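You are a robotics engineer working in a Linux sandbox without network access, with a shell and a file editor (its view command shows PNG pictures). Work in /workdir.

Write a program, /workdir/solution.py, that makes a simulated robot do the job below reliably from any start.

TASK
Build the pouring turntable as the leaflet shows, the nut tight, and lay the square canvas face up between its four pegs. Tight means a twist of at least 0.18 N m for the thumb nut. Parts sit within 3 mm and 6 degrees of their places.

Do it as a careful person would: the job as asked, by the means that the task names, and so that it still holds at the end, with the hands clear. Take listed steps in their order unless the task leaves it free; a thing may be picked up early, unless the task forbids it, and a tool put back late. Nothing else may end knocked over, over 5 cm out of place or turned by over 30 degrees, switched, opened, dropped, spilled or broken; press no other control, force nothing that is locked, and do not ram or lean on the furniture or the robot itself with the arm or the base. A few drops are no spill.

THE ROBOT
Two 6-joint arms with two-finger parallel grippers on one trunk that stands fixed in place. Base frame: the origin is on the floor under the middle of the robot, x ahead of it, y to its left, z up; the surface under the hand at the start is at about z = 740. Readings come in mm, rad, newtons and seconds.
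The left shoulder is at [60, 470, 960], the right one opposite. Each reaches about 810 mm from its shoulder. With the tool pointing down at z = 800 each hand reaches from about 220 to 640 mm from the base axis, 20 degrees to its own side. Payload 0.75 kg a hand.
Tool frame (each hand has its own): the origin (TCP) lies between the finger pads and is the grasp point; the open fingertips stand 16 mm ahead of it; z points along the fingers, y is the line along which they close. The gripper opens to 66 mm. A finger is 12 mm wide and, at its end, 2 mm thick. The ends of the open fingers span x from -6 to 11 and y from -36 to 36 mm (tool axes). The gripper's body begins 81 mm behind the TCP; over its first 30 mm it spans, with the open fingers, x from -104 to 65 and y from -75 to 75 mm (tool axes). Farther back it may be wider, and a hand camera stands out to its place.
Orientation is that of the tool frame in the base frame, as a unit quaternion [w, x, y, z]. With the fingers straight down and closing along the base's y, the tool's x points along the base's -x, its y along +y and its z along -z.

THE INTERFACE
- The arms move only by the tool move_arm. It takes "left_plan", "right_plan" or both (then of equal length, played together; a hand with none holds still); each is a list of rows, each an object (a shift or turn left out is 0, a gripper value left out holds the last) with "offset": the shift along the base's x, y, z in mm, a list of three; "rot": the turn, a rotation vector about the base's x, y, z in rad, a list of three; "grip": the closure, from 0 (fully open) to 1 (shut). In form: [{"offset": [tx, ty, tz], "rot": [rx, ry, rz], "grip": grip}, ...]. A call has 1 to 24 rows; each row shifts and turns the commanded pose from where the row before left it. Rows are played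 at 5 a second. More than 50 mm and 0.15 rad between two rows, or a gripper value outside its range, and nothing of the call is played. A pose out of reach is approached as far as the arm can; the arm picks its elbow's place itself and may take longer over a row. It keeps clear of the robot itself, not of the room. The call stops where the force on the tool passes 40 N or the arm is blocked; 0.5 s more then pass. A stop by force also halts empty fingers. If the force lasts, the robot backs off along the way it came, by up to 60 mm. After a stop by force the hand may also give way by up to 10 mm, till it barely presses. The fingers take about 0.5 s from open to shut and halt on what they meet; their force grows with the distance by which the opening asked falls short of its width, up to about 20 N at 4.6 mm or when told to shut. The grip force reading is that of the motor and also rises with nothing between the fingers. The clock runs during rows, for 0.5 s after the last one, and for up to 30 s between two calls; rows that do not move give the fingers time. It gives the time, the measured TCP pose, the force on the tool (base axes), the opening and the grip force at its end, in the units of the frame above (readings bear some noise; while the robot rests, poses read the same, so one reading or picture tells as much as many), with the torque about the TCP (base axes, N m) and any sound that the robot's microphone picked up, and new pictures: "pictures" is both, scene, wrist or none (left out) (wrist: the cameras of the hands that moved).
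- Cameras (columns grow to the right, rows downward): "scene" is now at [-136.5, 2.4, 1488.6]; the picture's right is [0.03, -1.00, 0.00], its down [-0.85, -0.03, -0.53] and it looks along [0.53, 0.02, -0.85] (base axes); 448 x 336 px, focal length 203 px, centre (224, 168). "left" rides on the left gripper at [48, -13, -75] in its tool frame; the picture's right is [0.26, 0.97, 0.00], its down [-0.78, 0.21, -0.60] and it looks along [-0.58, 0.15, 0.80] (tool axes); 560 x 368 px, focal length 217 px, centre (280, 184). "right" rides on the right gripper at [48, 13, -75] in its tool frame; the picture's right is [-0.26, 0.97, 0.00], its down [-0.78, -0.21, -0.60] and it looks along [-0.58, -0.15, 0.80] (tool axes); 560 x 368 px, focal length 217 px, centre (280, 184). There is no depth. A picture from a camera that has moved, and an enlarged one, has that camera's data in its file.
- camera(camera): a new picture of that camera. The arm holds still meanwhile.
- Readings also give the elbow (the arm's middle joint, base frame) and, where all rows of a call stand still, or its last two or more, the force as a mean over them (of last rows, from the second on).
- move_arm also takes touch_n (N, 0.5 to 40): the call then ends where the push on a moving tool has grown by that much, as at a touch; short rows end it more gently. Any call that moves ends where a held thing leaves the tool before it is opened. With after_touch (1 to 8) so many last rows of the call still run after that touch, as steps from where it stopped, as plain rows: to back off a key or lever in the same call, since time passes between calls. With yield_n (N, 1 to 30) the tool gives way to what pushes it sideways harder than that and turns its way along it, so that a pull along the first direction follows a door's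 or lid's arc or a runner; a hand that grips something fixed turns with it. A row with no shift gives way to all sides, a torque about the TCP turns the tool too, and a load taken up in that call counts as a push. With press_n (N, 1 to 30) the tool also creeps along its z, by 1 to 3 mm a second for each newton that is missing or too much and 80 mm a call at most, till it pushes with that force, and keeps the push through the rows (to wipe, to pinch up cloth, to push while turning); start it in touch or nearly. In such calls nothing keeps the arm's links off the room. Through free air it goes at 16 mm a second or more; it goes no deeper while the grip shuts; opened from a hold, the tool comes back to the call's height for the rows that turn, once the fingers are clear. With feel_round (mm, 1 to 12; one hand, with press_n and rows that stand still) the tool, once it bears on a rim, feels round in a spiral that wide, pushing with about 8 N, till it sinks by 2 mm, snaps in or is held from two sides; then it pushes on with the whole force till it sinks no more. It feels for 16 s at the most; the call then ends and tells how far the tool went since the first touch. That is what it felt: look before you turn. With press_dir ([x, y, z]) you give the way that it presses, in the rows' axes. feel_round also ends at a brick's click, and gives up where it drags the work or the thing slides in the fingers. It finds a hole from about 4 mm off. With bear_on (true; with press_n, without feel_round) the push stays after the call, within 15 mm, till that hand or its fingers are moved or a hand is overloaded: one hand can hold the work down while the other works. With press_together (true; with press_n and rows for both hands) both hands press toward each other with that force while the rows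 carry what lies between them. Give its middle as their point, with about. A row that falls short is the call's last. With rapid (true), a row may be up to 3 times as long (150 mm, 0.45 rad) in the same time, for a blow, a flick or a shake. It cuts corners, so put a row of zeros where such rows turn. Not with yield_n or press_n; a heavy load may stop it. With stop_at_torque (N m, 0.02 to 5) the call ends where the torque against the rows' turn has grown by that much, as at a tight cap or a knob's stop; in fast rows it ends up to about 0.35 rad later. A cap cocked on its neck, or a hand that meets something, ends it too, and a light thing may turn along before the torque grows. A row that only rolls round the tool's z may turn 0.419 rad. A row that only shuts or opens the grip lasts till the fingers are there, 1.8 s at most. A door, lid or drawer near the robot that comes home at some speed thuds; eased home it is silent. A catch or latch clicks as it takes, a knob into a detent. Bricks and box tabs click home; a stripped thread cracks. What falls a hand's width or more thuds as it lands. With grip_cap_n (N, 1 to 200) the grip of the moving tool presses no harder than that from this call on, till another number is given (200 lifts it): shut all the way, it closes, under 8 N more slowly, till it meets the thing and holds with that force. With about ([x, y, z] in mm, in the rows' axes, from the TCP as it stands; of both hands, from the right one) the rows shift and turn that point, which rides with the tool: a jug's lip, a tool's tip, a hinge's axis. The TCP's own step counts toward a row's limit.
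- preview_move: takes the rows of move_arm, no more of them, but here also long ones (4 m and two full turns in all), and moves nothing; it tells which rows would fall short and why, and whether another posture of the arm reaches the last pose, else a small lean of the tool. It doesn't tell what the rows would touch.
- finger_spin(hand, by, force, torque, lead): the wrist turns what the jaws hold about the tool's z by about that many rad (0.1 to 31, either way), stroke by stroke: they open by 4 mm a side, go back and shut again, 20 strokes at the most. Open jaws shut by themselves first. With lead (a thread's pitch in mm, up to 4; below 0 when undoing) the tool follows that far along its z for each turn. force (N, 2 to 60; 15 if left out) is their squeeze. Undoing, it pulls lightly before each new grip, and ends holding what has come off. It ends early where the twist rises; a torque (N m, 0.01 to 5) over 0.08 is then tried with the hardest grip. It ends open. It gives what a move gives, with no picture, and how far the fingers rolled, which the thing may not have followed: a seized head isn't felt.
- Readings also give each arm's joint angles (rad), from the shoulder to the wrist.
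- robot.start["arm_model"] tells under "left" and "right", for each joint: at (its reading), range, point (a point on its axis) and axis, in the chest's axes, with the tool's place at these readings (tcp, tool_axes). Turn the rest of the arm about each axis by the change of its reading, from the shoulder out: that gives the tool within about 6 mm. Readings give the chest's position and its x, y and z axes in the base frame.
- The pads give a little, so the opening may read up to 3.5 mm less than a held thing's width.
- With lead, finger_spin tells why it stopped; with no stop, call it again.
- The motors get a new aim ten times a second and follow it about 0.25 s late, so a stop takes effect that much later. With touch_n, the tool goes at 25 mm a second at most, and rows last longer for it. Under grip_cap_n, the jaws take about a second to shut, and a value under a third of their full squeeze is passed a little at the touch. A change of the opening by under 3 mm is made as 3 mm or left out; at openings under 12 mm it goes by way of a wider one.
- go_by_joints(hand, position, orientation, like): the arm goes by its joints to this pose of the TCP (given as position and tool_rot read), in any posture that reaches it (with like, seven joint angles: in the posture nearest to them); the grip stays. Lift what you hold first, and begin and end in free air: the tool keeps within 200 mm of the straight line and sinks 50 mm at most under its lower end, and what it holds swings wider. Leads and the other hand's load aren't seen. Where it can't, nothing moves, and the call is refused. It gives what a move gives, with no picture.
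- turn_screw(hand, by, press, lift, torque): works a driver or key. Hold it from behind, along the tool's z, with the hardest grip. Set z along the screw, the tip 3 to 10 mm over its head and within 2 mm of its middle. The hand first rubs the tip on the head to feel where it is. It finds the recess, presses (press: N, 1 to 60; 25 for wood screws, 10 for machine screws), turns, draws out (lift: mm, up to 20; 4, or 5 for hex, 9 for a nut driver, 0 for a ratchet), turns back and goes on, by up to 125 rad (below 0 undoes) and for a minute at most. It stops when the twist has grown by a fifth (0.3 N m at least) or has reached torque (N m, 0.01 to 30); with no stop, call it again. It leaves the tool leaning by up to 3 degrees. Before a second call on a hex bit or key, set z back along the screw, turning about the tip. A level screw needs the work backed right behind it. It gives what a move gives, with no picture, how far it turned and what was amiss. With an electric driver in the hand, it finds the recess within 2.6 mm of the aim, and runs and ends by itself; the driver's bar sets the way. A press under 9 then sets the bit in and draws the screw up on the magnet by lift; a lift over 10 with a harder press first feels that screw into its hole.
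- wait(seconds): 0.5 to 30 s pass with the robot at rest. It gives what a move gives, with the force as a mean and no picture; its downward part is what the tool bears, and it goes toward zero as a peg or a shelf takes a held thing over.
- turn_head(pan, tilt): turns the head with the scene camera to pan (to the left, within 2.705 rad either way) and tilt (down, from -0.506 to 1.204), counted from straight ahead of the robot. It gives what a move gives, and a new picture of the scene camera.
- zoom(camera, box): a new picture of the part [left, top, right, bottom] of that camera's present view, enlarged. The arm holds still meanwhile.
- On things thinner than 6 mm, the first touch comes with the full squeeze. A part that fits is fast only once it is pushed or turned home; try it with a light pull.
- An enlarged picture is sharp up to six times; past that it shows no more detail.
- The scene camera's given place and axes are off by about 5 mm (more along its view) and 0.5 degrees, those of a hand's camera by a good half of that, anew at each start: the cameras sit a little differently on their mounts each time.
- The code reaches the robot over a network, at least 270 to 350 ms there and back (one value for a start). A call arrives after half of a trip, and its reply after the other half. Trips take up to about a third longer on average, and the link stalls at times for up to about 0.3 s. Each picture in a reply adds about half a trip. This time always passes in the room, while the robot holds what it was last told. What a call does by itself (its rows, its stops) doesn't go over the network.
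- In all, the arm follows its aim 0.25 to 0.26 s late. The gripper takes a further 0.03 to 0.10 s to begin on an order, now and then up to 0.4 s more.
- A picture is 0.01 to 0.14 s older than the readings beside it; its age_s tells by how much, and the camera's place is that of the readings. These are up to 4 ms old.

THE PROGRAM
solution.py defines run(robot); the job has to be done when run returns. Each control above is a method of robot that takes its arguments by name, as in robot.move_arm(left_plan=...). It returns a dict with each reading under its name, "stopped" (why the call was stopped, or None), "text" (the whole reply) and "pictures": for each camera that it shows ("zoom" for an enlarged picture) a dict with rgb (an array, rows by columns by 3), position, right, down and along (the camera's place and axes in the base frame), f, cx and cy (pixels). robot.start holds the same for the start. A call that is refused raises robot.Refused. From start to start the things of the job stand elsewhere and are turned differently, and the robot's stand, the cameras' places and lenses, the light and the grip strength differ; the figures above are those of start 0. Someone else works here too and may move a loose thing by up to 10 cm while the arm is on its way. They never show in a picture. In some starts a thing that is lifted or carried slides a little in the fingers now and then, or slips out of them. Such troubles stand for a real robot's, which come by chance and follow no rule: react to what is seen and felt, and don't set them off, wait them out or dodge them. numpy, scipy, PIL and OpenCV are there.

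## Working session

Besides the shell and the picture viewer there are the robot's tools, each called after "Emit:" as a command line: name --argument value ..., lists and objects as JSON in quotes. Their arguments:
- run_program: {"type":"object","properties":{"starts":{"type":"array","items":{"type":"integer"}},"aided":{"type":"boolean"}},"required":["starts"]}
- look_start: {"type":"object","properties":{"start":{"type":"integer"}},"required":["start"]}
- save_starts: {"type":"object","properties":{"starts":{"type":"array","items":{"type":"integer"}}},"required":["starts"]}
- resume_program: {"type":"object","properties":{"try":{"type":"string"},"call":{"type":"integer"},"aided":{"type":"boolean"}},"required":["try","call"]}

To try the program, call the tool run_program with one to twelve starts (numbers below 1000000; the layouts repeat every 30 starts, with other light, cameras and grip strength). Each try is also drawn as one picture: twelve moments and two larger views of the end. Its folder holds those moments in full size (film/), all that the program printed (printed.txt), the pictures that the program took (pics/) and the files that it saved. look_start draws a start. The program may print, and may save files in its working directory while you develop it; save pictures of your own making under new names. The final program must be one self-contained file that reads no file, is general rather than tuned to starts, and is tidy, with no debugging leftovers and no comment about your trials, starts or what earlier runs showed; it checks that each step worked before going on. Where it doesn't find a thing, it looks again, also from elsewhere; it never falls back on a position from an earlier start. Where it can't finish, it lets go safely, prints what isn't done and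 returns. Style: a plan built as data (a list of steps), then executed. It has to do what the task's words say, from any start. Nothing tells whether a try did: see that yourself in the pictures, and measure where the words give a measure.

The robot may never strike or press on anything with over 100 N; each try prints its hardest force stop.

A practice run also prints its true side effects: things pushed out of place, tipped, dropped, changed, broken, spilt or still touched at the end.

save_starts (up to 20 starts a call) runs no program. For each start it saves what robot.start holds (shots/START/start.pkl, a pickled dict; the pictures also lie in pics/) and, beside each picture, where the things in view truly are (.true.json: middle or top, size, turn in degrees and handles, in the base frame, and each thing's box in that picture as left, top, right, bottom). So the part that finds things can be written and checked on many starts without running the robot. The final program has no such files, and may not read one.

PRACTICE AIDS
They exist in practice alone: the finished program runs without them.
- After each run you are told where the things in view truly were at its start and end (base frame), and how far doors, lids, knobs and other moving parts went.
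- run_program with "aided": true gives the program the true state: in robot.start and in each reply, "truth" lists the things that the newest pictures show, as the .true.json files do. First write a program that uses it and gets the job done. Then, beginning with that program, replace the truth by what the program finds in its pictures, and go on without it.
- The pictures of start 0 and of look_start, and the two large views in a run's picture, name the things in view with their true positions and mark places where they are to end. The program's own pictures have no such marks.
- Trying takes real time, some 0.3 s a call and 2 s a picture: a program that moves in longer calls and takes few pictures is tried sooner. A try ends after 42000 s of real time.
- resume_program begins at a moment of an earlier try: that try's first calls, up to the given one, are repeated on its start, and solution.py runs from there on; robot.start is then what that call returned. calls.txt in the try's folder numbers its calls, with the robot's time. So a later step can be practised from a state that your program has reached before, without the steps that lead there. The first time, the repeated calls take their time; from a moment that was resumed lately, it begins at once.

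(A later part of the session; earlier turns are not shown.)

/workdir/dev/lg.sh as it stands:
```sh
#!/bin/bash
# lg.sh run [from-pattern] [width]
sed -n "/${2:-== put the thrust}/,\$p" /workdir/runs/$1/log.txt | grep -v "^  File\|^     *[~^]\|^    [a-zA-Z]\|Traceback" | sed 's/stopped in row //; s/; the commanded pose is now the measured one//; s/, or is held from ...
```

View /tmp/m.png

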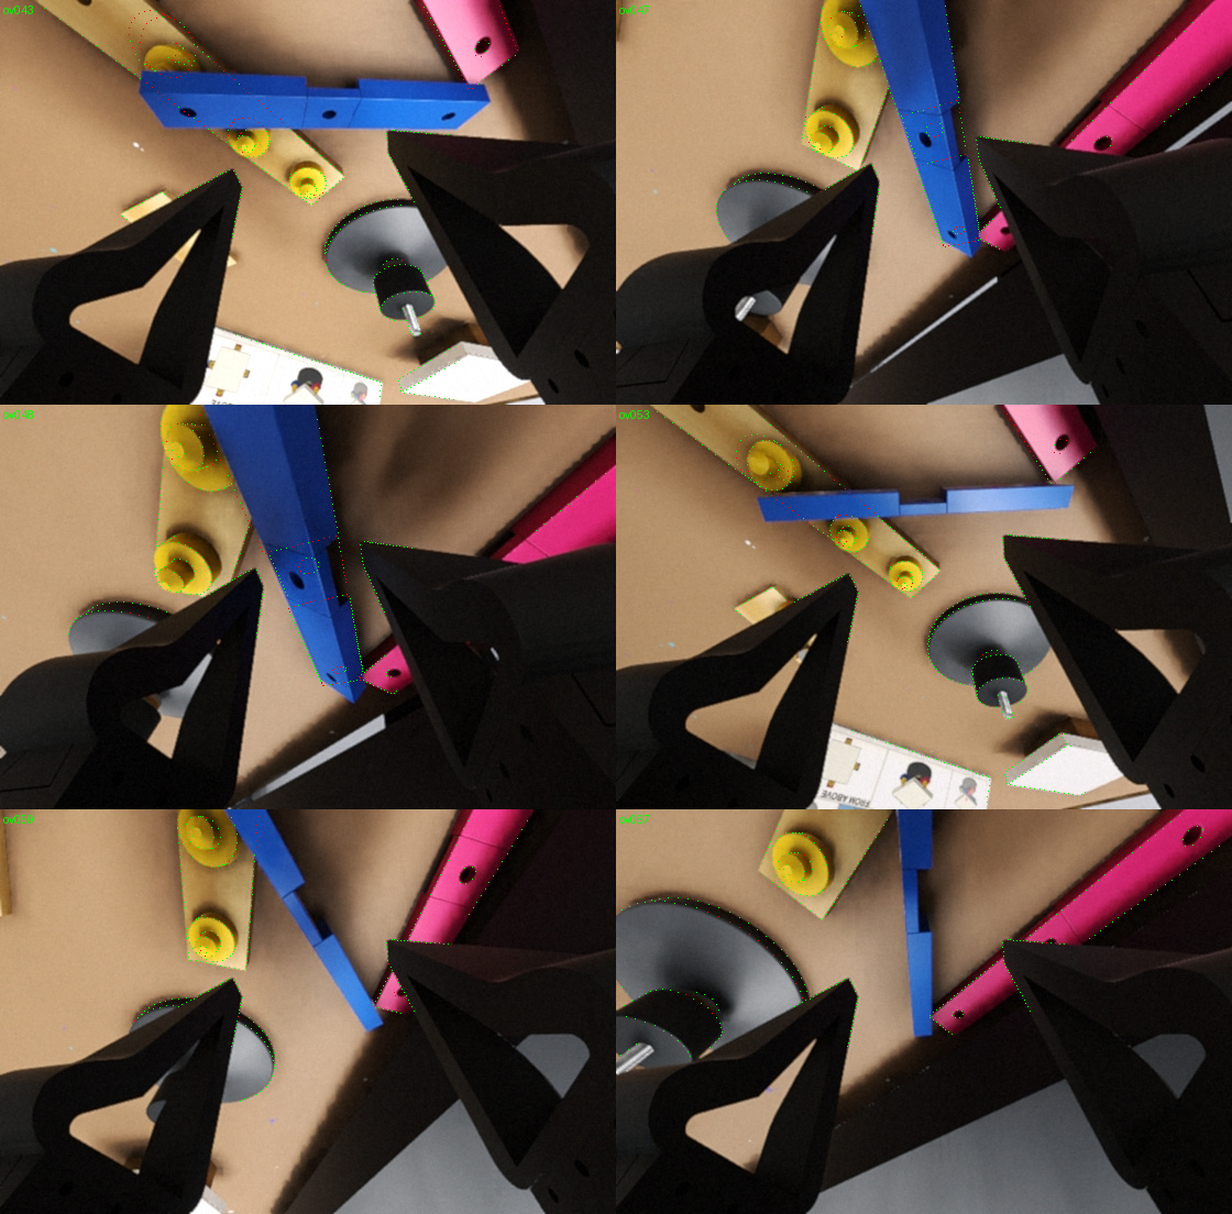

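```bash
cd /workdir && cat src/30_shapes.py | sed -n 95,234p; for d in runs/0[4-8]*_start*; do [ -f $d/printed.txt ] && grep -H "left the tool" $d/printed.txt; done | sed 's/: the .* hand was stopped.*//' | awk -F: '{print $2}' | sort | uniq -c; ls -d runs/0[4-8]*_start* | wc -l
```

```text
    """A thing in its own frame, whose origin lies in the middle of its underside."""
    edges: list
    solids: list
    colour: str = ""
    face: tuple = ()        # the face that shows the colour: half length, half width, height
    inner: float = 0.0      # within this radius that face shows something else
    period: float = 0.0     # the turn after which it looks the same; 0 for a round thing
    height: float = 0.0
    rests: tuple = ()       # the tilts at which it may lie when it has fallen
    reverse: str = ""       # the shape that it has the look of when it is upside down

    @property
    def radius(self):
        return math.hypot(*self.face[:2]) if self.period else self.face[0]

    @property
    def middle(self):
        """The height of the middle of the body that has the face."""
        return (self.face[2] + (0 if self.period else self.solids[0].low)) / 2

    def covers(self, x, y, grow=0.0):
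        """Which places lie on the face, widened by grow."""
        if self.period:
            return (np.abs(x) <= self.face[0] + grow) & (np.abs(y) <= self.face[1] + grow)
        return np.hypot(x, y) <= self.face[0] + grow


def slab(half_length, half_width, height, colour, period=math.pi):
    extent = (-half_length, half_length, -half_width, half_width)
    return Shape(rectangle(*extent, height), [box(*extent, 0, height)], colour,
                 (half_length, half_width, height), period=period, height=height)


def ring(radius, height, bore, colour, **more):
    return Shape([Circle(radius, height), Circle(bore, height)], [Cylinder(radius, 0, height)], colour,
                 (radius, radius, height), bore, height=height, **more)


HOLE_REACH = 82.0       # from the middle of a cross arm to its end holes
END_HOLES = [Circle(4.3, 14, x) for x in (-HOLE_REACH, HOLE_REACH)]
ARM_RESTS = (0.07, 0.18, 0.32, math.pi)

SHAPES = {
    "foot": Shape([Circle(70, 10), Circle(70, 0), Circle(12, 24), Circle(12, 30), Cylinder(12, 24, 30),
                   Cylinder(5, 30, 60.5), Circle(5, 60.5), Circle(3.5, 62)],
                  [Cylinder(70, 0, 10), Cylinder(50, 10, 14.5), Cylinder(30, 14.5, 19.5), Cylinder(12, 19.5, 30),
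                   Cylinder(5, 30, 60.5), Cylinder(3.5, 60.5, 62)], "dark", (70, 70, 20), 14, height=62),
    "bearing": ring(17.5, 11, 5.3, "grey", rests=(0.5, 1.0)),
    "hub": Shape([Circle(24, 28), Circle(24, 0), Cylinder(24, 0, 28), Cylinder(4, 28, 50), Circle(3, 51)],
                 [Cylinder(24, 0, 28), Cylinder(4, 28, 50)], "dark", (24, 24, 28), 6, height=51,
                 rests=(1.57, 2.3)),
    "stud": Shape([Cylinder(4, 28, 50), Circle(3, 51)], [Cylinder(4, 28, 50), Cylinder(3, 50, 51)],
                  face=(5, 5, 51), height=51),
    "blue arm": Shape(rectangle(-100, -15.6, -15, 15, 14) + rectangle(15.6, 100, -15, 15, 14) + END_HOLES
                      + [Circle(4.5, 6.7)] + [Line((-100, y, 0), (100, y, 0)) for y in (-15, 15)]
                      + [Line((-15.6, y, 6.7), (15.6, y, 6.7)) for y in (-15, 15)],
                      [box(-100, -15.6, -15, 15, 0, 14), box(15.6, 100, -15, 15, 0, 14),
                       box(-16, 16, -15, 15, 0, 6.7)], "blue", (100, 15, 14), 6, math.pi, 14, ARM_RESTS, "pink arm"),
    "pink arm": Shape(rectangle(-100, 100, -15, 15, 14) + END_HOLES + [Circle(4.5, 14)],
                      [box(-100, 100, -15, 15, 0, 14)], "pink", (100, 15, 14), 6, math.pi, 14, ARM_RESTS, "blue arm"),
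    "washer": ring(12, 2, 4.3, "grey", rests=(0.55,)),
    "nut": ring(13.8, 11, 4.25, "brass", rests=(0.5, 1.0), reverse="nut"),
    "peg": Shape([Circle(14, 24), Circle(14, 12), Cylinder(14, 12, 24), Cylinder(6, 24, 34), Circle(6, 34),
                  Circle(6, 24), Circle(2, 38), Cylinder(4, 1, 12), Circle(3.5, 0)],
                 [Cylinder(14, 12, 24), Cylinder(6, 24, 34), Cylinder(4, 0, 12), Cylinder(2, 34, 38)],
                 "yellow", (14, 14, 24), height=38, rests=(0.45, 0.84, 1.57, 2.24)),
    "canvas": Shape(rectangle(-75, 75, -75, 75, 17) + rectangle(-75, 75, -75, 75, 0)
                    + [Line((x, y, 0), (x, y, 17)) for x in (-75, 75) for y in (-75, 75)],
                    [box(-75, 75, -75, 75, 0, 17)], "white", (75, 75, 17), 0, math.pi / 2, 17),
    "stand": slab(30, 65, 40, "wood"),
    "peg block": slab(105, 20, 16, "wood"),
    "washer board": slab(55, 28, 8, "wood"),
    "rib": slab(4, 21, 8, "wood"),
    "leaflet": Shape([Line((0, -210, 4), (0, 210, 4))] + [Line((0, y, 4), (143, y, 264)) for y in (-210, 210)],
                     [Convex([(-260, 0, 143, 143 * 4), (1, 0, 0, 195), (0, -1, 0, 210), (0, 1, 0, 210),
                              (0, 0, 1, 266)])], "grey", (30, 210, 4), period=2 * math.pi, height=266),
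    "spinning hand": Shape([], [Cylinder(35, 85, 145), Cylinder(62, 145, 180), Cylinder(82, 180, 198),
                                Cylinder(110, 198, 400)], face=(110, 110, 0), height=400),
    "deck": Shape([], [box(-400, 178, -700, 700, 0, 96)], face=(2000, 2000, 0)),
}


def gripper_shape(gap):
    """A gripper in the tool's frame, with the edges of its fingertips."""
    edges = []
    solids = [box(-33, 33, -75, 75, -115, -81), box(38, 63, -25, 25, -100, -86),
              box(-104, -45, -26, 26, -165, -98), box(-40, 40, -40, 40, -235, -115)]
    for s in (-1, 1):
        y = gap / 2
        inner, outer = np.array([-2.5, s * y, 16]), np.array([7.2, s * (y + 1.5), 16])
        edges += [Line(inner, (7.2, s * y, 16)),
                  Line(inner, inner + 25 * np.array([-0.34, s * 0.095, -1])),
                  Line(outer, outer + 25 * np.array([0.2, s * 0.435, -1]))]
        solids.append(Convex([(0, 0, 1, 16), (0, 0, -1, 80), (0, -s, 0, -y),
                              (0, s, 0.435, y + 1.5 + 0.435 * 16),
                              (-1, 0, 0.34, 2.5 + 0.34 * 16), (1, 0, 0.2, 7.2 + 0.2 * 16)]))
        solids.append(box(0, 30, *sorted((s * (y + 10), s * (y + 45))), -81, -49))
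    return Shape(edges, solids, face=(110, 110, 0), height=235)


def lattice(*ranges):
    """Points on the surface of a box that is given as (from, to, count) for each axis."""
    points = np.stack(np.meshgrid(*(np.linspace(*r) for r in ranges)), -1).reshape(-1, 3)
    return points[((points == points.min(0)) | (points == points.max(0))).any(1)]


def finger_points(gap):
    sections = []
    for back, s in itertools.product((0, 4, 9, 15, 22, 30, 39, 49, 60, 72, 85), (-1, 1)):
        wide = min(back, 64)
        sections.append(lattice((-2.7 - 0.34 * wide, 7.4 + 0.2 * wide + 8 * (back > 60), 4),
                                (s * gap / 2, s * (gap / 2 + 2 + 0.435 * wide), 2 if back < 20 else 3),
                                (16 - back, 16 - back, 1)))
    return np.vstack(sections)


def body_points(side):
    """The gripper's rail, its two cameras and the wrist, in the tool's frame."""
    y = -13 if side == "left" else 13
    return np.vstack([lattice((-33, 33, 5), (-75, 75, 11), (-115, -81, 3)),
                      lattice((38, 63, 3), (y - 12, y + 12, 3), (-92, -66, 3)),
                      lattice((-104, -45, 5), (-26, 26, 4), (-165, -98, 4)),
                      lattice((-40, 40, 4), (-40, 40, 4), (-235, -115, 6))])


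def shape_points(shape):
    """Points all over a thing's edges."""
    counts = [max(4, int(edge.length / 9)) for edge in shape.edges]
    points = np.vstack([edge.sample((np.arange(n) + 0.5) / n, (1e3, 0, 0))[0]
                        for edge, n in zip(shape.edges, counts)])
    top = points[points[:, 2] == shape.face[2]]
    return np.vstack([points, top * [1, 1, 0]]) if len(shape.solids) == 1 else points


def lying(shape, angle):
    """The pose of a thing that lies tipped by this angle, with its body over the origin."""
    rise = shape.face[0] * math.sin(angle) + (shape.face[2] - shape.middle) * abs(math.cos(angle))
    return shift(z=rise) @ turn_y(angle) @ shift(z=-shape.middle)


      8 Trying to put the blue arm on the stud
      3 Trying to put the hub on the spindle
      4 Trying to put the pink arm across it
      1 Trying to put the thrust bearing on the spindle
      1 Trying to put the washer on the stud
      4 Trying to set the thumb nut on the stud
158
```

```bash
cd /workdir && dev/lg.sh 087_start120 "== put a peg into the first hole of the blue" 200 | head -70; cat dev/ckpt.py dev/main.py; cat dev/n4.py
```

```text
== put a peg into the first hole of the blue arm peg
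move peg right 1.73 lean 0.45
#449 pic78 right: foot 0.51/1.5(-0.7,0.1,0.5), *peg 0.65/0.6(-1.3,-1.3,0.1)
#453 pic79 right: foot 0.44/1.0(-0.7,-0.2,0.5), *peg 0.51/1.7(-1.3,-1.0,0.1)
   left [0.61 0.28 1.02]
#461 pic80 right: *foot! 0.00/0.0(-0.7,-0.3,0.4), *blue arm 0.82/1.4(-0.2,-1.0,-0.2), *peg 0.65/0.8(0.1,-0.8,0.2)
#464 pic81 right: canvas! 0.26/0.2, *foot! 0.00/0.0(-0.7,-0.2,0.5), *blue arm 0.75/4.0(-0.2,-0.7,0.1), *peg 0.65/0.4(-0.5,-1.0,2.3)
   lower 4 | 13.7 e0.6 F2 | 14.1 e2.2 F3 | 11.2 e0.7 F3 | 8.8 e1.1 F3 | 7.6 e0.1 F4 | 4.5 e1.1 F4 | 2.7 e1.5 F5 | 1.5 e2.1 F6 | 0.5 e2.1 F6
#479 pic82 right: *foot! 0.00/0.0(-0.7,-0.2,0.6), *blue arm 0.87/2.9(1.4,-0.6,-2.0), *peg 0.71/0.4(-0.6,-1.3,-0.9)
   entered [-2.25  0.34  9.31] tilt 0.12 rotor 0.105
   push [-0.76 -0.32 -5.02] [ 7.6  9.4 27.1]
#488 pic83 right: *foot! 0.00/0.0(-0.7,-0.4,0.4), *blue arm 0.81/2.4(0.2,0.1,-0.0)
#489 pic84 right: *peg 0.57/0.9(-0.2,-1.2,-0.3)
   gauge peg [0.56 0.57 0.57 0.57 0.  ] [-0.4  -0.02  2.26] (0.1,-0.9,-0.6)
#493 pic85 left: *foot 0.56/0.4(-1.0,-0.5,0.5), *blue arm 0.85/1.3(-0.2,-0.2,-0.0)
#494 pic86 left: foot 0.57/0.7(-1.0,-0.6,0.5), *peg 0.78/0.7(-0.5,-1.0,-0.3)
   gauge peg [0.78 0.78 0.78 0.78 0.75] [-0.21  0.13  2.56] (-0.5,-1.0,-0.4)
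press down
!! TROUBLE the left hand does not reach there
== recover
#503 pic90 scene: foot 0.68/0.3(-1.0,-0.6,0.4)
#503 pic90 scene: foot 0.67/1.4(-0.7,-0.6,0.5)
#503 pic90 scene: foot 0.61/0.4(-0.6,-0.7,0.5)
== put a peg into the first hole of the blue arm peg
#505 pic91 left: *foot! 0.00/0.0(-0.8,-1.0,0.6), *blue arm 0.70/0.7(-0.1,-0.4,0.1)
#506 pic92 left: *peg 0.70/0.6(0.1,-1.8,-0.2)
   gauge peg [0.71 0.7  0.7  0.7  0.  ] [-0.17  0.17  1.96] (0.4,-1.9,-0.6)
== put a peg into the second hole of the blue arm peg
move peg right 0.56 lean 0.0
#509 pic93 right: *peg 0.67/1.4(-1.1,-0.2,-0.0)
#513 pic94 right: *peg 0.55/1.2(-1.0,-0.4,-0.1)
   left [0.41 0.41 0.19]
#520 pic95 right: *foot 0.37/0.5(-0.7,-0.8,0.6), *blue arm 0.65/1.9(0.0,-0.3,0.1), *peg 0.60/0.9(0.0,-0.2,0.2)
#523 pic96 right: pink arm 0.75/3.9, *foot 0.38/1.0(-0.6,-0.6,0.7), *blue arm 0.58/1.2(0.2,-0.0,0.2), *peg 0.61/0.3(-0.8,-0.3,0.3)
   lower 3 | 11.4 e0.7 F3 | 9.8 e0.6 F3 | 7.8 e0.9 F4 | 4.5 e1.6 F6 | 2.0 e2.7 F7 | -0.5 e3.0 F9
#532 pic97 right: pink arm 0.80/3.0, peg block! 0.17/1.3, *foot 0.48/2.0(-0.6,-0.6,0.7), *blue arm 0.61/1.2(-1.3,-0.8,-0.9), *peg 0.65/0.3(-0.6,-0.4,-0.1)
   entered [-0.88 -0.04  5.66] tilt 0.09 rotor 0.085
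   push [ 0.95 -0.67 -3.12] [-0.6  3.1 21.6]
#539 pic98 right: *foot 0.55/0.8(-0.5,-0.4,0.5), *blue arm 0.64/0.9(-0.7,-0.7,0.9)
#540 pic99 right: foot 0.34/1.2(-0.4,-0.4,0.4), *peg 0.58/1.0(-0.1,-0.6,0.8)
   gauge peg [0.58 0.58 0.58 0.   0.  ] [0.03 0.19 0.33] (-0.1,-0.6,0.7)
== put a peg into the first hole of the pink arm peg
move peg right 0.6 lean 0.0
#542 pic100 right: *peg 0.66/2.8(-0.0,0.1,-0.1)
#546 pic101 right: *peg 0.55/1.2(-0.0,-0.1,-0.2)
   left [ 0.18 -0.19 -0.71]
#552 pic102 right: *foot 0.47/0.9(-0.1,-0.2,0.4), *pink arm 0.79/1.2(0.3,-0.2,0.7), *peg 0.46/1.3(0.6,-0.0,0.5)
#555 pic103 right: *foot 0.51/0.4(-0.1,-0.1,0.4), *pink arm 0.76/1.2(0.3,-0.2,0.7), *peg 0.51/0.5(0.1,-0.1,0.5)
   lower 2 | 11.9 e0.4 F3 | 11.2 e0.7 F3 | 7.6 e0.9 F2 | 4.7 e1.2 F3 | 2.8 e2.8 F7 | 0.8 e2.7 F7
#565 pic104 right: *foot 0.51/0.3(-0.1,-0.1,0.4), *pink arm 0.72/0.5(0.8,0.1,-0.1), *peg 0.59/0.3(0.8,-0.9,-0.8)
   entered [0.39 0.86 4.42] tilt 0.06 rotor 0.050
   push [-1.9  -1.06 -3.32] [ 0.1 -3.3 25. ]
#572 pic105 right: *foot 0.54/0.4(-0.1,0.1,0.3), *pink arm 0.75/1.0(-0.2,-0.2,0.8)
#573 pic106 right: foot 0.54/1.2(-0.1,0.1,0.3), *peg 0.58/0.8(0.0,-0.3,0.1)
   gauge peg [0.58 0.59 0.58 0.   0.  ] [-0.25 -0.42 -0.12] (0.2,-0.2,-0.1)
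== put a peg into the second hole of the pink arm peg
move peg right 1.61 lean 0.45
#575 pic107 right: *peg 0.68/0.9(0.2,-1.0,-0.2)
#579 pic108 right: *peg 0.70/1.4(0.2,-0.7,-0.5)
   left [-0.2  -0.51  0.51]
#587 pic109 right: *foot 0.60/0.8(-0.3,-0.1,0.3), *pink arm 0.68/0.9(-0.4,-0.4,0.7), *peg 0.69/0.9(-0.3,-0.9,1.0)
#589 pic110 right: *foot 0.57/1.9(-0.3,-0.0,0.3), *pink arm 0.72/1.3(-0.4,-0.3,0.7), *peg 0.71/0.5(-0.1,-0.3,0.9)
   lower 2 | 9.5 e0.5 F2 | 10.3 e2.0 F3 | 6.3 e0.1 F2 | 5.3 e1.4 F5 | 1.7 e2.1 F4 | -0.9 e1.9 F5
#604 pic111 right: *foot 0.75/0.2(-0.3,-0.2,0.3), *pink arm 0.72/2.1(0.3,-0.8,-0.2), *peg 0.76/0.4(-0.6,-0.3,0.0)
   entered [0.47 0.14 3.28] tilt 0.07 rotor 0.050
   push [-1.6  -0.06 -4.26] [-0.9  3.9 25.8]
#613 pic112 right: *foot 0.71/0.5(-0.2,-0.5,0.3), *pink arm 0.78/1.5(-0.0,-0.7,0.8)
#614 pic113 right: foot 0.55/0.8(-0.2,-0.6,0.3), *peg 0.67/1.2(-0.6,-0.5,-0.2)
   gauge peg [0.68 0.67 0.67 0.68 0.  ] [-0.26  0.17 -0.77] (-0.6,-0.5,-0.2)
== lay the canvas between the pegs canvas

# ---- checkpoints
def _ckpt_classes(): return {v:k for k,v in globals().items() if isinstance(v,type) and v.__module__==Builder.__module__}
def ckpt_save(builder,file):
    classes=_ckpt_classes();shapes={id(v):k for k,v in SHAPES.items()}
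    class P(_pickle.Pickler):
        def persistent_id(s,o):
            if o is builder.robot: return ('robot','')
            if isinstance(o,type) and o in classes: return ('cls',classes[o])
            if id(o) in shapes: return ('shape',shapes[id(o)])
            if isinstance(o,np.ndarray) and o.size>300000: return ('none','')
            if isinstance(o,View) and o is getattr(builder.bench,'view',None): return ('none','')
    with open(file,'wb') as f: P(f).dump(builder)
def ckpt_load(robot,file):
    class U(_pickle.Unpickler):
        def persistent_load(s,p): return {'robot':lambda:robot,'cls':lambda:globals()[p[1]],'shape':lambda:SHAPES[p[1]],'none':lambda:None}[p[0]]()
    with open(file,'rb') as f: return U(f).load()
CKPT_DIR='.';CALL0=0
_carry_out=Step.carry_out
def carry_out(self,builder):
    ckpt_save(builder,f'{CKPT_DIR}/state_{CALL0+len(REC.log)-1}_{PLAN0.index(self)}.pkl');_carry_out(self,builder)
PLAN0=[type('I',(),{'s':s,'__eq__':lambda a,b:a.s is b})() for s in PLAN]
Step.carry_out=carry_out
_ckpt_load=ckpt_load
def ckpt_load(robot,file):
    B=_ckpt_load(robot,file);b=B.bench
    for k,v in dict(front=215,suspects=b.__dict__.get('handled') or set(t for t in b.stock if t.name in DOUBT),canvas_way=None,leads=[],decoys=[],doubted={t:True for t in b.stock if t.name in DOUBT}).items(): b.__dict__.setdefault(k,v)
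    for h in b.hands: h.__dict__.setdefault('mishaps',[])
    return B
DOUBT=()
_run=run
RESUME=None;EXPERIMENT=None;UPTO=99
def run(robot):
    import traceback,glob
    global CALL0
    robot=Rec(robot);t0=_time.process_time()
    try:
        first=0
        if RESUME:
            file,=glob.glob('/workdir/runs/%s/state_%d_%s.pkl'%(RESUME+('*',))[:3]);first=int(file[:-4].split('_')[-1]);CALL0=RESUME[1]
            loaded=ckpt_load(robot,file);Builder.__init__=lambda s,r:s.__dict__.update(loaded.__dict__)
        PLAN[:]=PLAN[first:UPTO]
        EXPERIMENT(Builder(robot)) if EXPERIMENT else _run(robot)
    except Exception as e:
        dlog(traceback.format_exc());print('CRASH',repr(e))
    finally: print('cpu %.0f'%(_time.process_time()-t0));robot.save()
import sys,pickle,time,glob
sys.path.insert(0,'/workdir');import solution as S
from solution import *
class R: start=None
B=S.ckpt_load(R,sys.argv[1]);b=B.bench
for t in b.stock: print(t.name,t.known,t.pose[:3,3].round(),round(heading(t.pose),2),t.parent.name if t.parent else None)
print('front',b.front)
nut=b['nut'];seat=S.PLAN[7].seat_on(b)
for h in b.hands:
    (_,hold),=holds(nut,UPRIGHT)
    print(h.side,'put',plan_put(h,nut,hold,seat)[0],'mishaps',len(h.mishaps),h.reach_to(seat.pose))
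print('direct',plan_move(b,nut,nut.pose,seat,UPRIGHT,limit=30))
t=time.time();st=free_seats(b,nut,seat.pose);print(len(st),time.time()-t)
for n,stop in enumerate(st[:int(sys.argv[2])]):
    t=time.time();a=plan_move(b,nut,stop.pose,seat,UPRIGHT);t1=time.time()-t;c=plan_move(b,nut,nut.pose,stop)
    print(n,stop.pose[:2,3],a and (a.hand.side,round(a.cost,1)),c and (c.hand.side,round(c.cost,1)),'%.2f %.2f'%(t1,time.time()-t-t1))
```

```bash
cd /workdir && python3 - <<'E'
import glob,re,collections,numpy as np
D=collections.defaultdict(list)
for f in sorted(glob.glob('runs/0[5-8]*_start*/log.txt')):
    for l in open(f):
        m=re.match(r'\s+gauge (.*?) \[.*?\] \[(.*?)\] \((.*?)\)',l)
        if m:
            try:
                z=float(m[2].split()[2]);e=float(m[3].split(',')[2])
            except: continue
            D[m[1]].append((z,z-e,f.split('/')[1]))
for k,v in D.items():
    z=np.array([a[0] for a in v]);t=np.array([a[1] for a in v])
    print(k,len(v),'pcts',np.percentile(z[z<2],[1,10,50,90,99]).round(2))
    print('   >1:',[(round(a,1),round(b,1),c[:3]+c[9:]) for a,b,c in v if a>1.0][:30])
E
```

```text
bearing 69 pcts [-0.73 -0.39  0.    0.45  0.72]
   >1: []
hub 77 pcts [-1.46 -1.07 -0.85 -0.62 -0.51]
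   >1: []
blue arm 69 pcts [-1.86 -1.33 -0.55  0.03  0.38]
   >1: []
pink arm 71 pcts [-2.   -1.17 -0.62  0.28  1.58]
   >1: [(2.8, 4.1, '05116'), (4.5, 3.5, '05142'), (4.3, 3.5, '05142'), (1.9, -0.1, '06064'), (1.4, -0.1, '06723')]
washer 71 pcts [-2.    0.07  0.52  0.92  1.41]
   >1: [(1.4, -0.1, '05774'), (1.2, -0.4, '06049'), (1.1, 0.3, '084110'), (1.4, 0.2, '084110')]
nut 126 pcts [-1.03 -0.66  0.21  0.91  1.61]
   >1: [(5.9, 6.2, '05119'), (5.0, 6.2, '05135'), (1.3, -0.5, '05135'), (5.5, 6.5, '05136'), (6.5, 6.0, '05142'), (5.7, 6.7, '05143'), (7.1, 6.9, '05516'), (6.0, 6.5, '05530'), (5.2, 6.3, '05531'), (6.4, 6.7, '05532'), (5.7, 6.1, '05533'), (6.2, 6.1, '05539'), (6.6, 6.4, '05544'), (6.0, 7.2, '05545'), (5.9, 6.8, '05546'), (5.9, 6.2, '05547'), (6.4, 6.4, '05633'), (6.0, 6.5, '05666'), (5.7, 6.6, '05667'), (5.6, 6.4, '05668'), (5.8, 6.7, '05670'), (5.4, 6.3, '05671'), (6.8, 6.2, '05672'), (5.2, 6.7, '05673'), (6.1, 6.5, '05760'), (6.3, 6.1, '05761'), (6.6, 7.5, '05762'), (7.5, 6.4, '05763'), (5.1, 6.5, '05764'), (5.4, 6.3, '05765')]
peg 259 pcts [-1.42 -0.65 -0.04  0.39  0.78]
   >1: [(2.3, 2.9, '087120'), (2.6, 3.0, '087120'), (2.0, 2.6, '087120'), (1.1, 0.9, '087123')]
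canvas 59 pcts [-1.33 -0.89  0.04  0.72  1.8 ]
   >1: [(1.9, -0.3, '05547'), (1.0, 0.7, '05973'), (1.7, 0.7, '087121'), (1.1, 0.3, '087122')]
```

```bash
cd /workdir && dev/lg.sh 087_start122 "== put the washer" 230 | grep -v "^#" | head -60; echo; for d in runs/087_start*; do echo $d; dev/lg.sh $(basename $d) "== put the washer" 200 | grep -v "^#" | sed '/== set the thumb/q' | head -9; done | cut -c1-170 | head -120
```

```text
== put the washer on the stud washer
move washer right 2.46 lean 0.6
   left [0.13 0.61 3.75]
   lower 2 | 9.9 e0.4 F4 | 7.9 e0.6 F3 | 7.8 e1.0 F5
   felt [-1.75 -0.68  8.07]
   lower 2 | 8.7 e0.8 F1 | 8.7 e1.0 F2 | 8.3 e0.7 F4 | 8.1 e0.5 F5
   lower 2 | 9.6 e1.3 F5
   felt [-1.72 -2.31  8.37]
   lower 2 | 9.2 e0.7 F-0 | 9.6 e0.9 F1 | 9.5 e1.2 F2 | 8.6 e0.9 F6
   lower 3 | 10.5 e1.3 F2 | 7.9 e0.5 F4 | 7.9 e0.3 F5
   felt [-2.41 -0.31  8.33]
   lower 3 | 9.7 e1.8 F1 | 11.9 e2.1 F2 | 11.3 e1.7 F2 | 8.4 e0.2 F2 | 8.3 e0.2 F4
   lower 1 | 7.1 e0.9 F4 | 7.0 e0.9 F4
   felt [-2.49 -1.19  7.66]
   lower 1 | 8.3 e2.1 F1 | 9.1 e1.9 F2 | 9.9 e7.5 F1 | 10.9 e2.6 F2 | 12.0 e1.1 F2
!! TROUBLE the washer does not go into its place
== recover
== put the washer on the stud washer
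   lower 3 | 9.0 e0.6 F3 | 7.5 e0.5 F4 | 7.3 e0.5 F7
   felt [2.08 1.06 7.63]
   lower 3 | 7.7 e2.3 F1 | 7.5 e1.5 F2 | 7.7 e1.7 F2 | 7.6 e0.5 F4 | 7.6 e0.7 F5
   lower 3 | 8.8 e0.7 F4 | 7.8 e1.2 F4 | 7.5 e1.3 F6
   felt [-1.54 -0.3   7.87]
   lower 3 | 8.6 e1.3 F2 | 8.4 e1.2 F4 | 7.6 e1.8 F7 | 7.7 e1.5 F7
   lower 2 | 9.5 e0.3 F4 | 8.1 e0.2 F4 | 7.7 e0.8 F7
   felt [-0.83 -0.91  7.71]
   lower 2 | 8.0 e0.3 F3 | 7.7 e0.8 F5 | 7.8 e1.6 F6
   lower 1 | 10.2 e0.7 F3
   felt [-0.71 -1.05  7.75]
   lower 1 | 7.8 e1.2 F1 | 8.4 e1.6 F3 | 8.6 e1.8 F4
!! TROUBLE the washer does not go into its place
== recover
   lower 3 | 18.5 e0.1 F5 | 16.3 e0.5 F4 | 14.9 e0.8 F4 | 13.9 e1.6 F4 | 11.6 e1.3 F3 | 8.0 e1.9 F3 | 5.2 e0.1 F6 | 5.1 e0.2 F7
  merit 0.75 tilt 0
  discover washer [ 325. -119.  740.] (-0.6,7.3,-0.0) (0, 0):0.75
== put the washer on the stud washer
  merit 0.84 tilt 0
  discover washer [ 325. -118.  740.] (-1.2,7.7,0.3) (0, 0):0.84 (0, 1):0.65
move washer right 1.55 lean 0.15
   left [-0.25  0.63 -0.22]
   lower 2 | 9.3 e0.6 F2 | 7.6 e0.7 F4 | 5.0 e0.9 F3
   miss [-0.84 -0.76  4.39]
   gauge washer [0.81 0.81 0.81 0.  ] [-0.13 -0.41  0.29] (-3.9,8.1,0.3)
== set the thumb nut on the stud nut
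  merit 0.8 tilt 0
  discover nut [ 598. -112.  748.] (-0.9,11.7,0.5) (8, 0):0.80 (8, 1):0.56 (8, 2):0.31
relay right [ 323. -120.] True
   left [-0.42 -0.26 -0.14]
   lower 3 | 0.4 e0.8 F3
   miss [-1.36 -0.23  0.38]
move nut right 2.0 lean 0.0
   left [0.92 1.44 0.92]
   lower 1 | -0.2 e0.2 F7
   miss [ 0.24 -0.52 -0.17]
   gauge nut [0.58 0.58 0.58] [ 0.17 -0.28  5.73] (-3.4,7.6,-0.7)
== screw the thumb nut tight nut
tighten left 0.05
   left [-0.44 -0.09  0.08]
   left [-0.12  0.21 -0.6 ]
   nut [ 0.17 -0.16  6.09] hub:[328, 43, 806] y-29 t0 blue arm:[328, 43, 816] y20 t0 nut:[328, 43, 837] y-90 t0 tool [ 1.71 -2.9  20.89] friction 0.05

runs/087_start120
== put the washer on the stud washer
move washer right 0.85 lean 0.15
   left [-0.08 -0.41 -0.1 ]
   lower 4 | 8.2 e0.1 F2 | 6.8 e0.8 F3 | 6.2 e0.2 F4
   miss [0.26 0.18 6.1 ]
   gauge washer [0.76 0.76 0.76 0.  ] [-0.05 -0.48  1.  ] (-0.6,-2.4,1.3)
== set the thumb nut on the stud nut
runs/087_start121
== put the washer on the stud washer
move washer right 0.41 lean 0.15
   left [-0.41 -0.09  0.11]
   lower 2 | 10.8 e1.1 F6
   felt [-0.56 -2.04  2.66]
   lower 2
   miss [-1.19 -2.13  2.67]
   gauge washer [0.85 0.85 0.85 0.  ] [-0.03 -0.61 -0.14] (0.2,-3.3,0.1)
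== set the thumb nut on the stud nut
runs/087_start122
== put the washer on the stud washer
move washer right 2.46 lean 0.6
   left [0.13 0.61 3.75]
   lower 2 | 9.9 e0.4 F4 | 7.9 e0.6 F3 | 7.8 e1.0 F5
   felt [-1.75 -0.68  8.07]
   lower 2 | 8.7 e0.8 F1 | 8.7 e1.0 F2 | 8.3 e0.7 F4 | 8.1 e0.5 F5
   lower 2 | 9.6 e1.3 F5
   felt [-1.72 -2.31  8.37]
   lower 2 | 9.2 e0.7 F-0 | 9.6 e0.9 F1 | 9.5 e1.2 F2 | 8.6 e0.9 F6
runs/087_start123
== put the washer on the stud washer
move washer right 1.38 lean 0.45
   left [ 0.27  0.42 -0.07]
   lower 1 | 10.6 e0.7 F2 | 9.1 e2.0 F2 | 9.2 e2.6 F5
   felt [0.63 1.49 3.87]
   lower 1
   miss [0.48 1.   3.35]
   gauge washer [0.77 0.78 0.78 0.  ] [-0.28 -0.43  0.82] (-4.8,1.3,1.1)
== set the thumb nut on the stud nut
runs/087_start124
== put the washer on the stud washer
move washer right 0.71 lean 0.3
   left [0.4  0.08 0.5 ]
   lower 1 | 8.9 e0.6 F2 | 7.4 e0.8 F2 | 6.6 e1.2 F3
   miss [0.33 0.7  5.91]
   gauge washer [0.8 0.8 0.8 0. ] [-0.43 -0.38  0.48] (1.6,-0.7,0.4)
== set the thumb nut on the stud nut
runs/087_start125
== put the washer on the stud washer
move washer right 0.78 lean 0.3
   left [-0.25  0.29 -0.35]
   lower 2 | 8.5 e0.5 F4 | 6.7 e0.4 F3 | 5.5 e0.5 F4
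   miss [-0.17  0.09  5.14]
   gauge washer [0.85 0.85 0.85 0.  ] [-0.38 -0.28  0.16] (2.1,-3.6,0.3)
== set the thumb nut on the stud nut
runs/087_start126
== put the washer on the stud washer
move washer right 0.31 lean 0.15
   left [-0.19  0.14  1.72]
   lower 3 | 7.7 e1.1 F3 | 6.4 e0.5 F3
   miss [0.18 0.02 6.31]
   gauge washer [0.79 0.79 0.8  0.  ] [-0.11 -0.27  0.76] (-2.9,2.8,0.9)
== set the thumb nut on the stud nut
runs/087_start127
== put the washer on the stud washer
move washer right 0.83 lean 0.3
   left [0.45 0.51 0.03]
   lower 4 | 7.9 e1.0 F3 | 6.7 e1.1 F4 | 4.5 e0.4 F3
   miss [0.09 0.24 4.24]
   gauge washer [0.81 0.81 0.81 0.  ] [-0.13 -0.17  0.51] (-5.6,-3.4,0.4)
== set the thumb nut on the stud nut
runs/087_start128
runs/087_start129
== put the washer on the stud washer
move washer right 1.0 lean 0.3
   left [ 0.49 -0.59  1.2 ]
   lower 1 | 10.8 e0.7 F3 | 5.7 e2.0 F1
   miss [-0.77 -0.81  5.59]
   gauge washer [0.8  0.81 0.81 0.  ] [-0.47 -0.3   0.44] (4.2,-0.3,0.9)
== set the thumb nut on the stud nut
runs/087_start140
== put the washer on the stud washer
move washer right 1.38 lean 0.45
   left [ 0.11 -0.33  0.05]
   lower 2 | 8.1 e0.9 F3 | 8.2 e1.9 F7
   felt [-0.93 -1.68  8.32]
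   lower 2 | 9.3 e0.9 F0 | 9.1 e0.9 F2 | 8.5 e1.1 F4 | 8.3 e1.6 F7
   lower 2 | 9.3 e1.3 F2 | 9.2 e1.3 F4
   felt [ 1.18 -2.12  8.  ]
   lower 2 | 8.8 e2.0 F1 | 9.0 e1.8 F2 | 9.0 e1.2 F2 | 9.1 e1.9 F5
runs/087_start141
== put the washer on the stud washer
move washer right 1.02 lean 0.3
   left [ 0.66 -0.03  0.86]
   lower 1 | 10.5 e1.0 F4
   felt [-0.11  0.06  5.82]
   lower 1
   miss [-0.4  -0.17  5.04]
   gauge washer [0.75 0.76 0.75 0.  ] [-0.33 -0.77  0.31] (-2.4,4.6,-0.1)
== set the thumb nut on the stud nut
```

```bash
cd /workdir && for d in runs/06[0-7]*_start* runs/087*; do [ -f $d/log.txt ] && dev/lg.sh $(basename $d) "== set the thumb" 200 | grep -v "^#" | sed '/== screw/q' | grep -A2 "   lower" | tail -3 | tr '\n' ' ' | cut -c1-170 ; echo; done | grep lower | head -70
```

```text
   lower 1 | 3.8 e0.3 F3 | 2.7 e0.8 F3 | 0.7 e0.5 F6    miss [-0.34  0.32  0.55]    gauge nut [0.   0.59 0.59] [-0.45  0.57  7.69] (-9.5,-3.2,1.1) 
   lower 2 | 2.7 e0.9 F2 | 1.9 e1.2 F2 | 0.2 e1.0 F7    miss [0.96 0.12 0.04]    gauge nut [0.58 0.59 0.58] [0.53 0.04 5.78] (0.2,-4.4,-0.4) 
   lower 1 | 0.3 e1.9 F6    miss [0.38 0.31 0.31]    gauge nut [0.57 0.58 0.58] [-0.03 -0.01  6.12] (-0.5,-0.8,0.0) 
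   lower 2 | 3.4 e1.1 F2 | 0.1 e1.1 F-0 | -0.4 e0.8 F3    miss [-0.48  0.13  0.22]    gauge nut [0.57 0.57 0.57] [-0.18  0.34  5.62] (-2.3,-3.1,-1.0) 
   lower 1 | 1.2 e1.5 F2 | 1.1 e1.4 F4    miss [-0.12 -0.68  1.16]    gauge nut [0.55 0.56 0.56] [ 0.38 -0.06  6.33] (-0.9,-0.6,-0.9) 
   lower 1 | 4.5 e0.8 F-1 | 3.4 e0.7 F-0 | 2.3 e1.0 F0 | 0.6 e0.5 F-0 | -0.2 e0.5 F2 | -0.3 e0.4 F4    miss [-0.07  0.19  0.08]    gauge nut [0.59 0.6  0.61] [-0.14 -0.1 
   lower 2 | 3.6 e0.3 F2 | 0.9 e0.2 F3 | -0.3 e0.6 F7    miss [-0.07  0.51 -0.23]    gauge nut [0.57 0.57 0.57] [-0.08  0.05  5.78] (0.6,1.0,-0.5) 
   lower 1 | 2.5 e0.6 F2 | 1.3 e1.1 F2 | 0.2 e1.0 F0 | 0.2 e1.0 F2 | 0.1 e1.1 F8    miss [ 0.99 -0.01  0.31]    gauge nut [0.55 0.54 0.54] [ 0.35 -0.36  5.85] (-4.2,1.9,-
   lower 3 | 7.6 e2.5 F2 | 4.8 e0.8 F2 | 3.2 e0.3 F2 | 2.0 e1.3 F3 | 2.0 e1.2 F5    miss [ 0.97 -0.35  1.81]    gauge nut [0.  0.6 0.6] [ 0.71 -0.2   7.42] (-3.1,-2.9,0.9
   lower 1 | 4.0 e0.6 F0 | 2.4 e1.3 F-0 | 2.5 e1.1 F1 | 2.0 e0.8 F4 | 2.0 e0.8 F7    miss [-0.13 -0.99  1.7 ]    gauge nut [0.59 0.6  0.6 ] [ 0.12 -0.33  5.33] (0.9,-1.7,
   lower 3 | 6.2 e0.5 F1 | 3.7 e1.1 F2 | 0.6 e0.5 F4 | 0.7 e0.3 F3 | 0.6 e0.4 F6    miss [0.36 0.65 0.29]    gauge nut [0.53 0.53 0.53] [0.21 0.31 6.01] (-4.1,0.7,-0.2) 
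   lower 3 | 0.7 e0.3 F2 | 0.7 e0.5 F5    miss [-0.14  0.78  0.34]    gauge nut [0.54 0.54 0.55] [0.02 0.06 4.61] (-3.1,2.9,-2.0) 
   lower 2 | 3.2 e0.3 F2 | 1.0 e0.3 F3 | 0.2 e0.4 F5 | 0.2 e0.7 F7    miss [0.43 0.29 0.3 ]    gauge nut [0.65 0.65 0.66] [0.08 0.14 5.87] (0.5,-1.7,-0.5) 
   lower 4 | 3.1 e0.8 F2 | 2.0 e1.2 F3 | 0.8 e0.6 F7 | 0.8 e0.6 F7    miss [0.12 0.4  0.35]    gauge nut [0.61 0.61 0.62] [-0.02 -0.12  6.29] (0.7,-0.7,-0.2) 
   lower 1 | 0.9 e0.2 F7    miss [0.24 0.9  0.93]    gauge nut [0.62 0.62 0.62] [0.1  0.38 7.22] (0.9,0.4,0.8) 
   lower 1 | 1.0 e1.4 F2 | 0.8 e1.3 F6    miss [0.17 0.45 0.66]    gauge nut [0.55 0.55 0.56] [-0.07  0.07  6.31] (-9.7,5.5,-0.4) 
   lower 1 | 4.9 e0.9 F-2 | 5.0 e0.7 F-0 | 2.9 e0.8 F1 | 1.3 e0.1 F3 | 1.3 e0.0 F4    miss [-0.1  -0.26  1.25]    gauge nut [0.61 0.61 0.62] [ 0.05 -0.06  6.13] (0.2,-0.3
   lower 4 | 4.5 e0.4 F2 | 2.4 e0.5 F3 | -0.3 e0.6 F5 | -0.3 e0.7 F7    miss [-0.33 -0.19 -0.09]    gauge nut [0.56 0.56 0.56] [ 0.04 -0.25  5.2 ] (5.8,-2.7,-1.2) 
   lower 3 | 0.6 e0.7 F0 | 0.6 e0.9 F3 | 0.5 e0.8 F5    miss [0.27 0.65 0.3 ]    gauge nut [0.5  0.51 0.51] [0.15 0.07 6.14] (0.0,-1.0,-0.1) 
   lower 2 | 4.1 e0.3 F2 | 2.9 e2.0 F2 | 0.6 e1.2 F4 | 0.5 e1.3 F6    miss [0.17 0.82 0.17]    gauge nut [0.56 0.56 0.56] [0.11 0.27 6.29] (0.9,-3.2,-0.1) 
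   lower 1 | -0.2 e0.2 F7    miss [ 0.24 -0.52 -0.17]    gauge nut [0.58 0.58 0.58] [ 0.17 -0.28  5.73] (-3.4,7.6,-0.7) 
   lower 2 | 3.0 e1.0 F2 | 1.2 e0.9 F5 | 1.1 e1.3 F8    miss [-0.68 -0.22  0.65]    gauge nut [0.54 0.55 0.55] [-0.2  -0.11  5.55] (-4.1,1.6,-0.6) 
   lower 1 | 4.5 e1.5 F-1 | 4.4 e0.3 F-2 | 4.5 e0.3 F-2 | 2.6 e0.8 F-1 | 1.1 e0.4 F2 | 1.0 e0.5 F4    miss [-0.61 -0.46  0.29]    gauge nut [0.6 0.6 0.6] [-0.26 -0.07  4.
   lower 1 | 0.1 e0.1 F2 | -0.0 e0.2 F4    miss [ 0.12  0.08 -0.2 ]    gauge nut [0.52 0.52 0.52] [-0.17  0.12  5.73] (0.9,-4.4,-0.7) 
   lower 3 | 0.4 e0.5 F2 | 0.4 e0.5 F4 | 0.3 e0.6 F7    miss [-0.28 -0.31  0.4 ]    gauge nut [0.53 0.53 0.53] [ 0.04 -0.13  5.65] (-1.6,2.9,-0.8) 
   lower 2 | 3.6 e0.6 F3 | -0.0 e0.4 F0 | -0.4 e0.4 F2    miss [-0.19  0.1  -0.12]    gauge nut [0.54 0.54 0.54] [-0.2  -0.02  5.72] (-5.1,-2.6,-1.0) 
   lower 3 | 2.4 e0.5 F2 | 0.6 e0.1 F4 | 0.6 e0.3 F6    miss [-0.13  0.12  0.38]    gauge nut [0.56 0.56 0.56] [-0.03  0.21  5.66] (5.2,0.6,-0.3) 
   lower 1 | 6.0 e0.5 F2 | 3.4 e0.3 F2 | 1.9 e0.3 F8    miss [-0.04 -0.58  1.29]    gauge nut [0.58 0.58 0.59] [ 0.32 -0.25  6.32] (-3.2,0.1,-0.1) 
   lower 1 | 0.5 e0.9 F0 | 0.3 e1.0 F3 | 0.2 e1.1 F6    miss [-0.09  1.09  0.37]    gauge nut [0.54 0.54 0.54] [0.14 0.09 5.02] (-1.6,4.2,-1.7) 
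```

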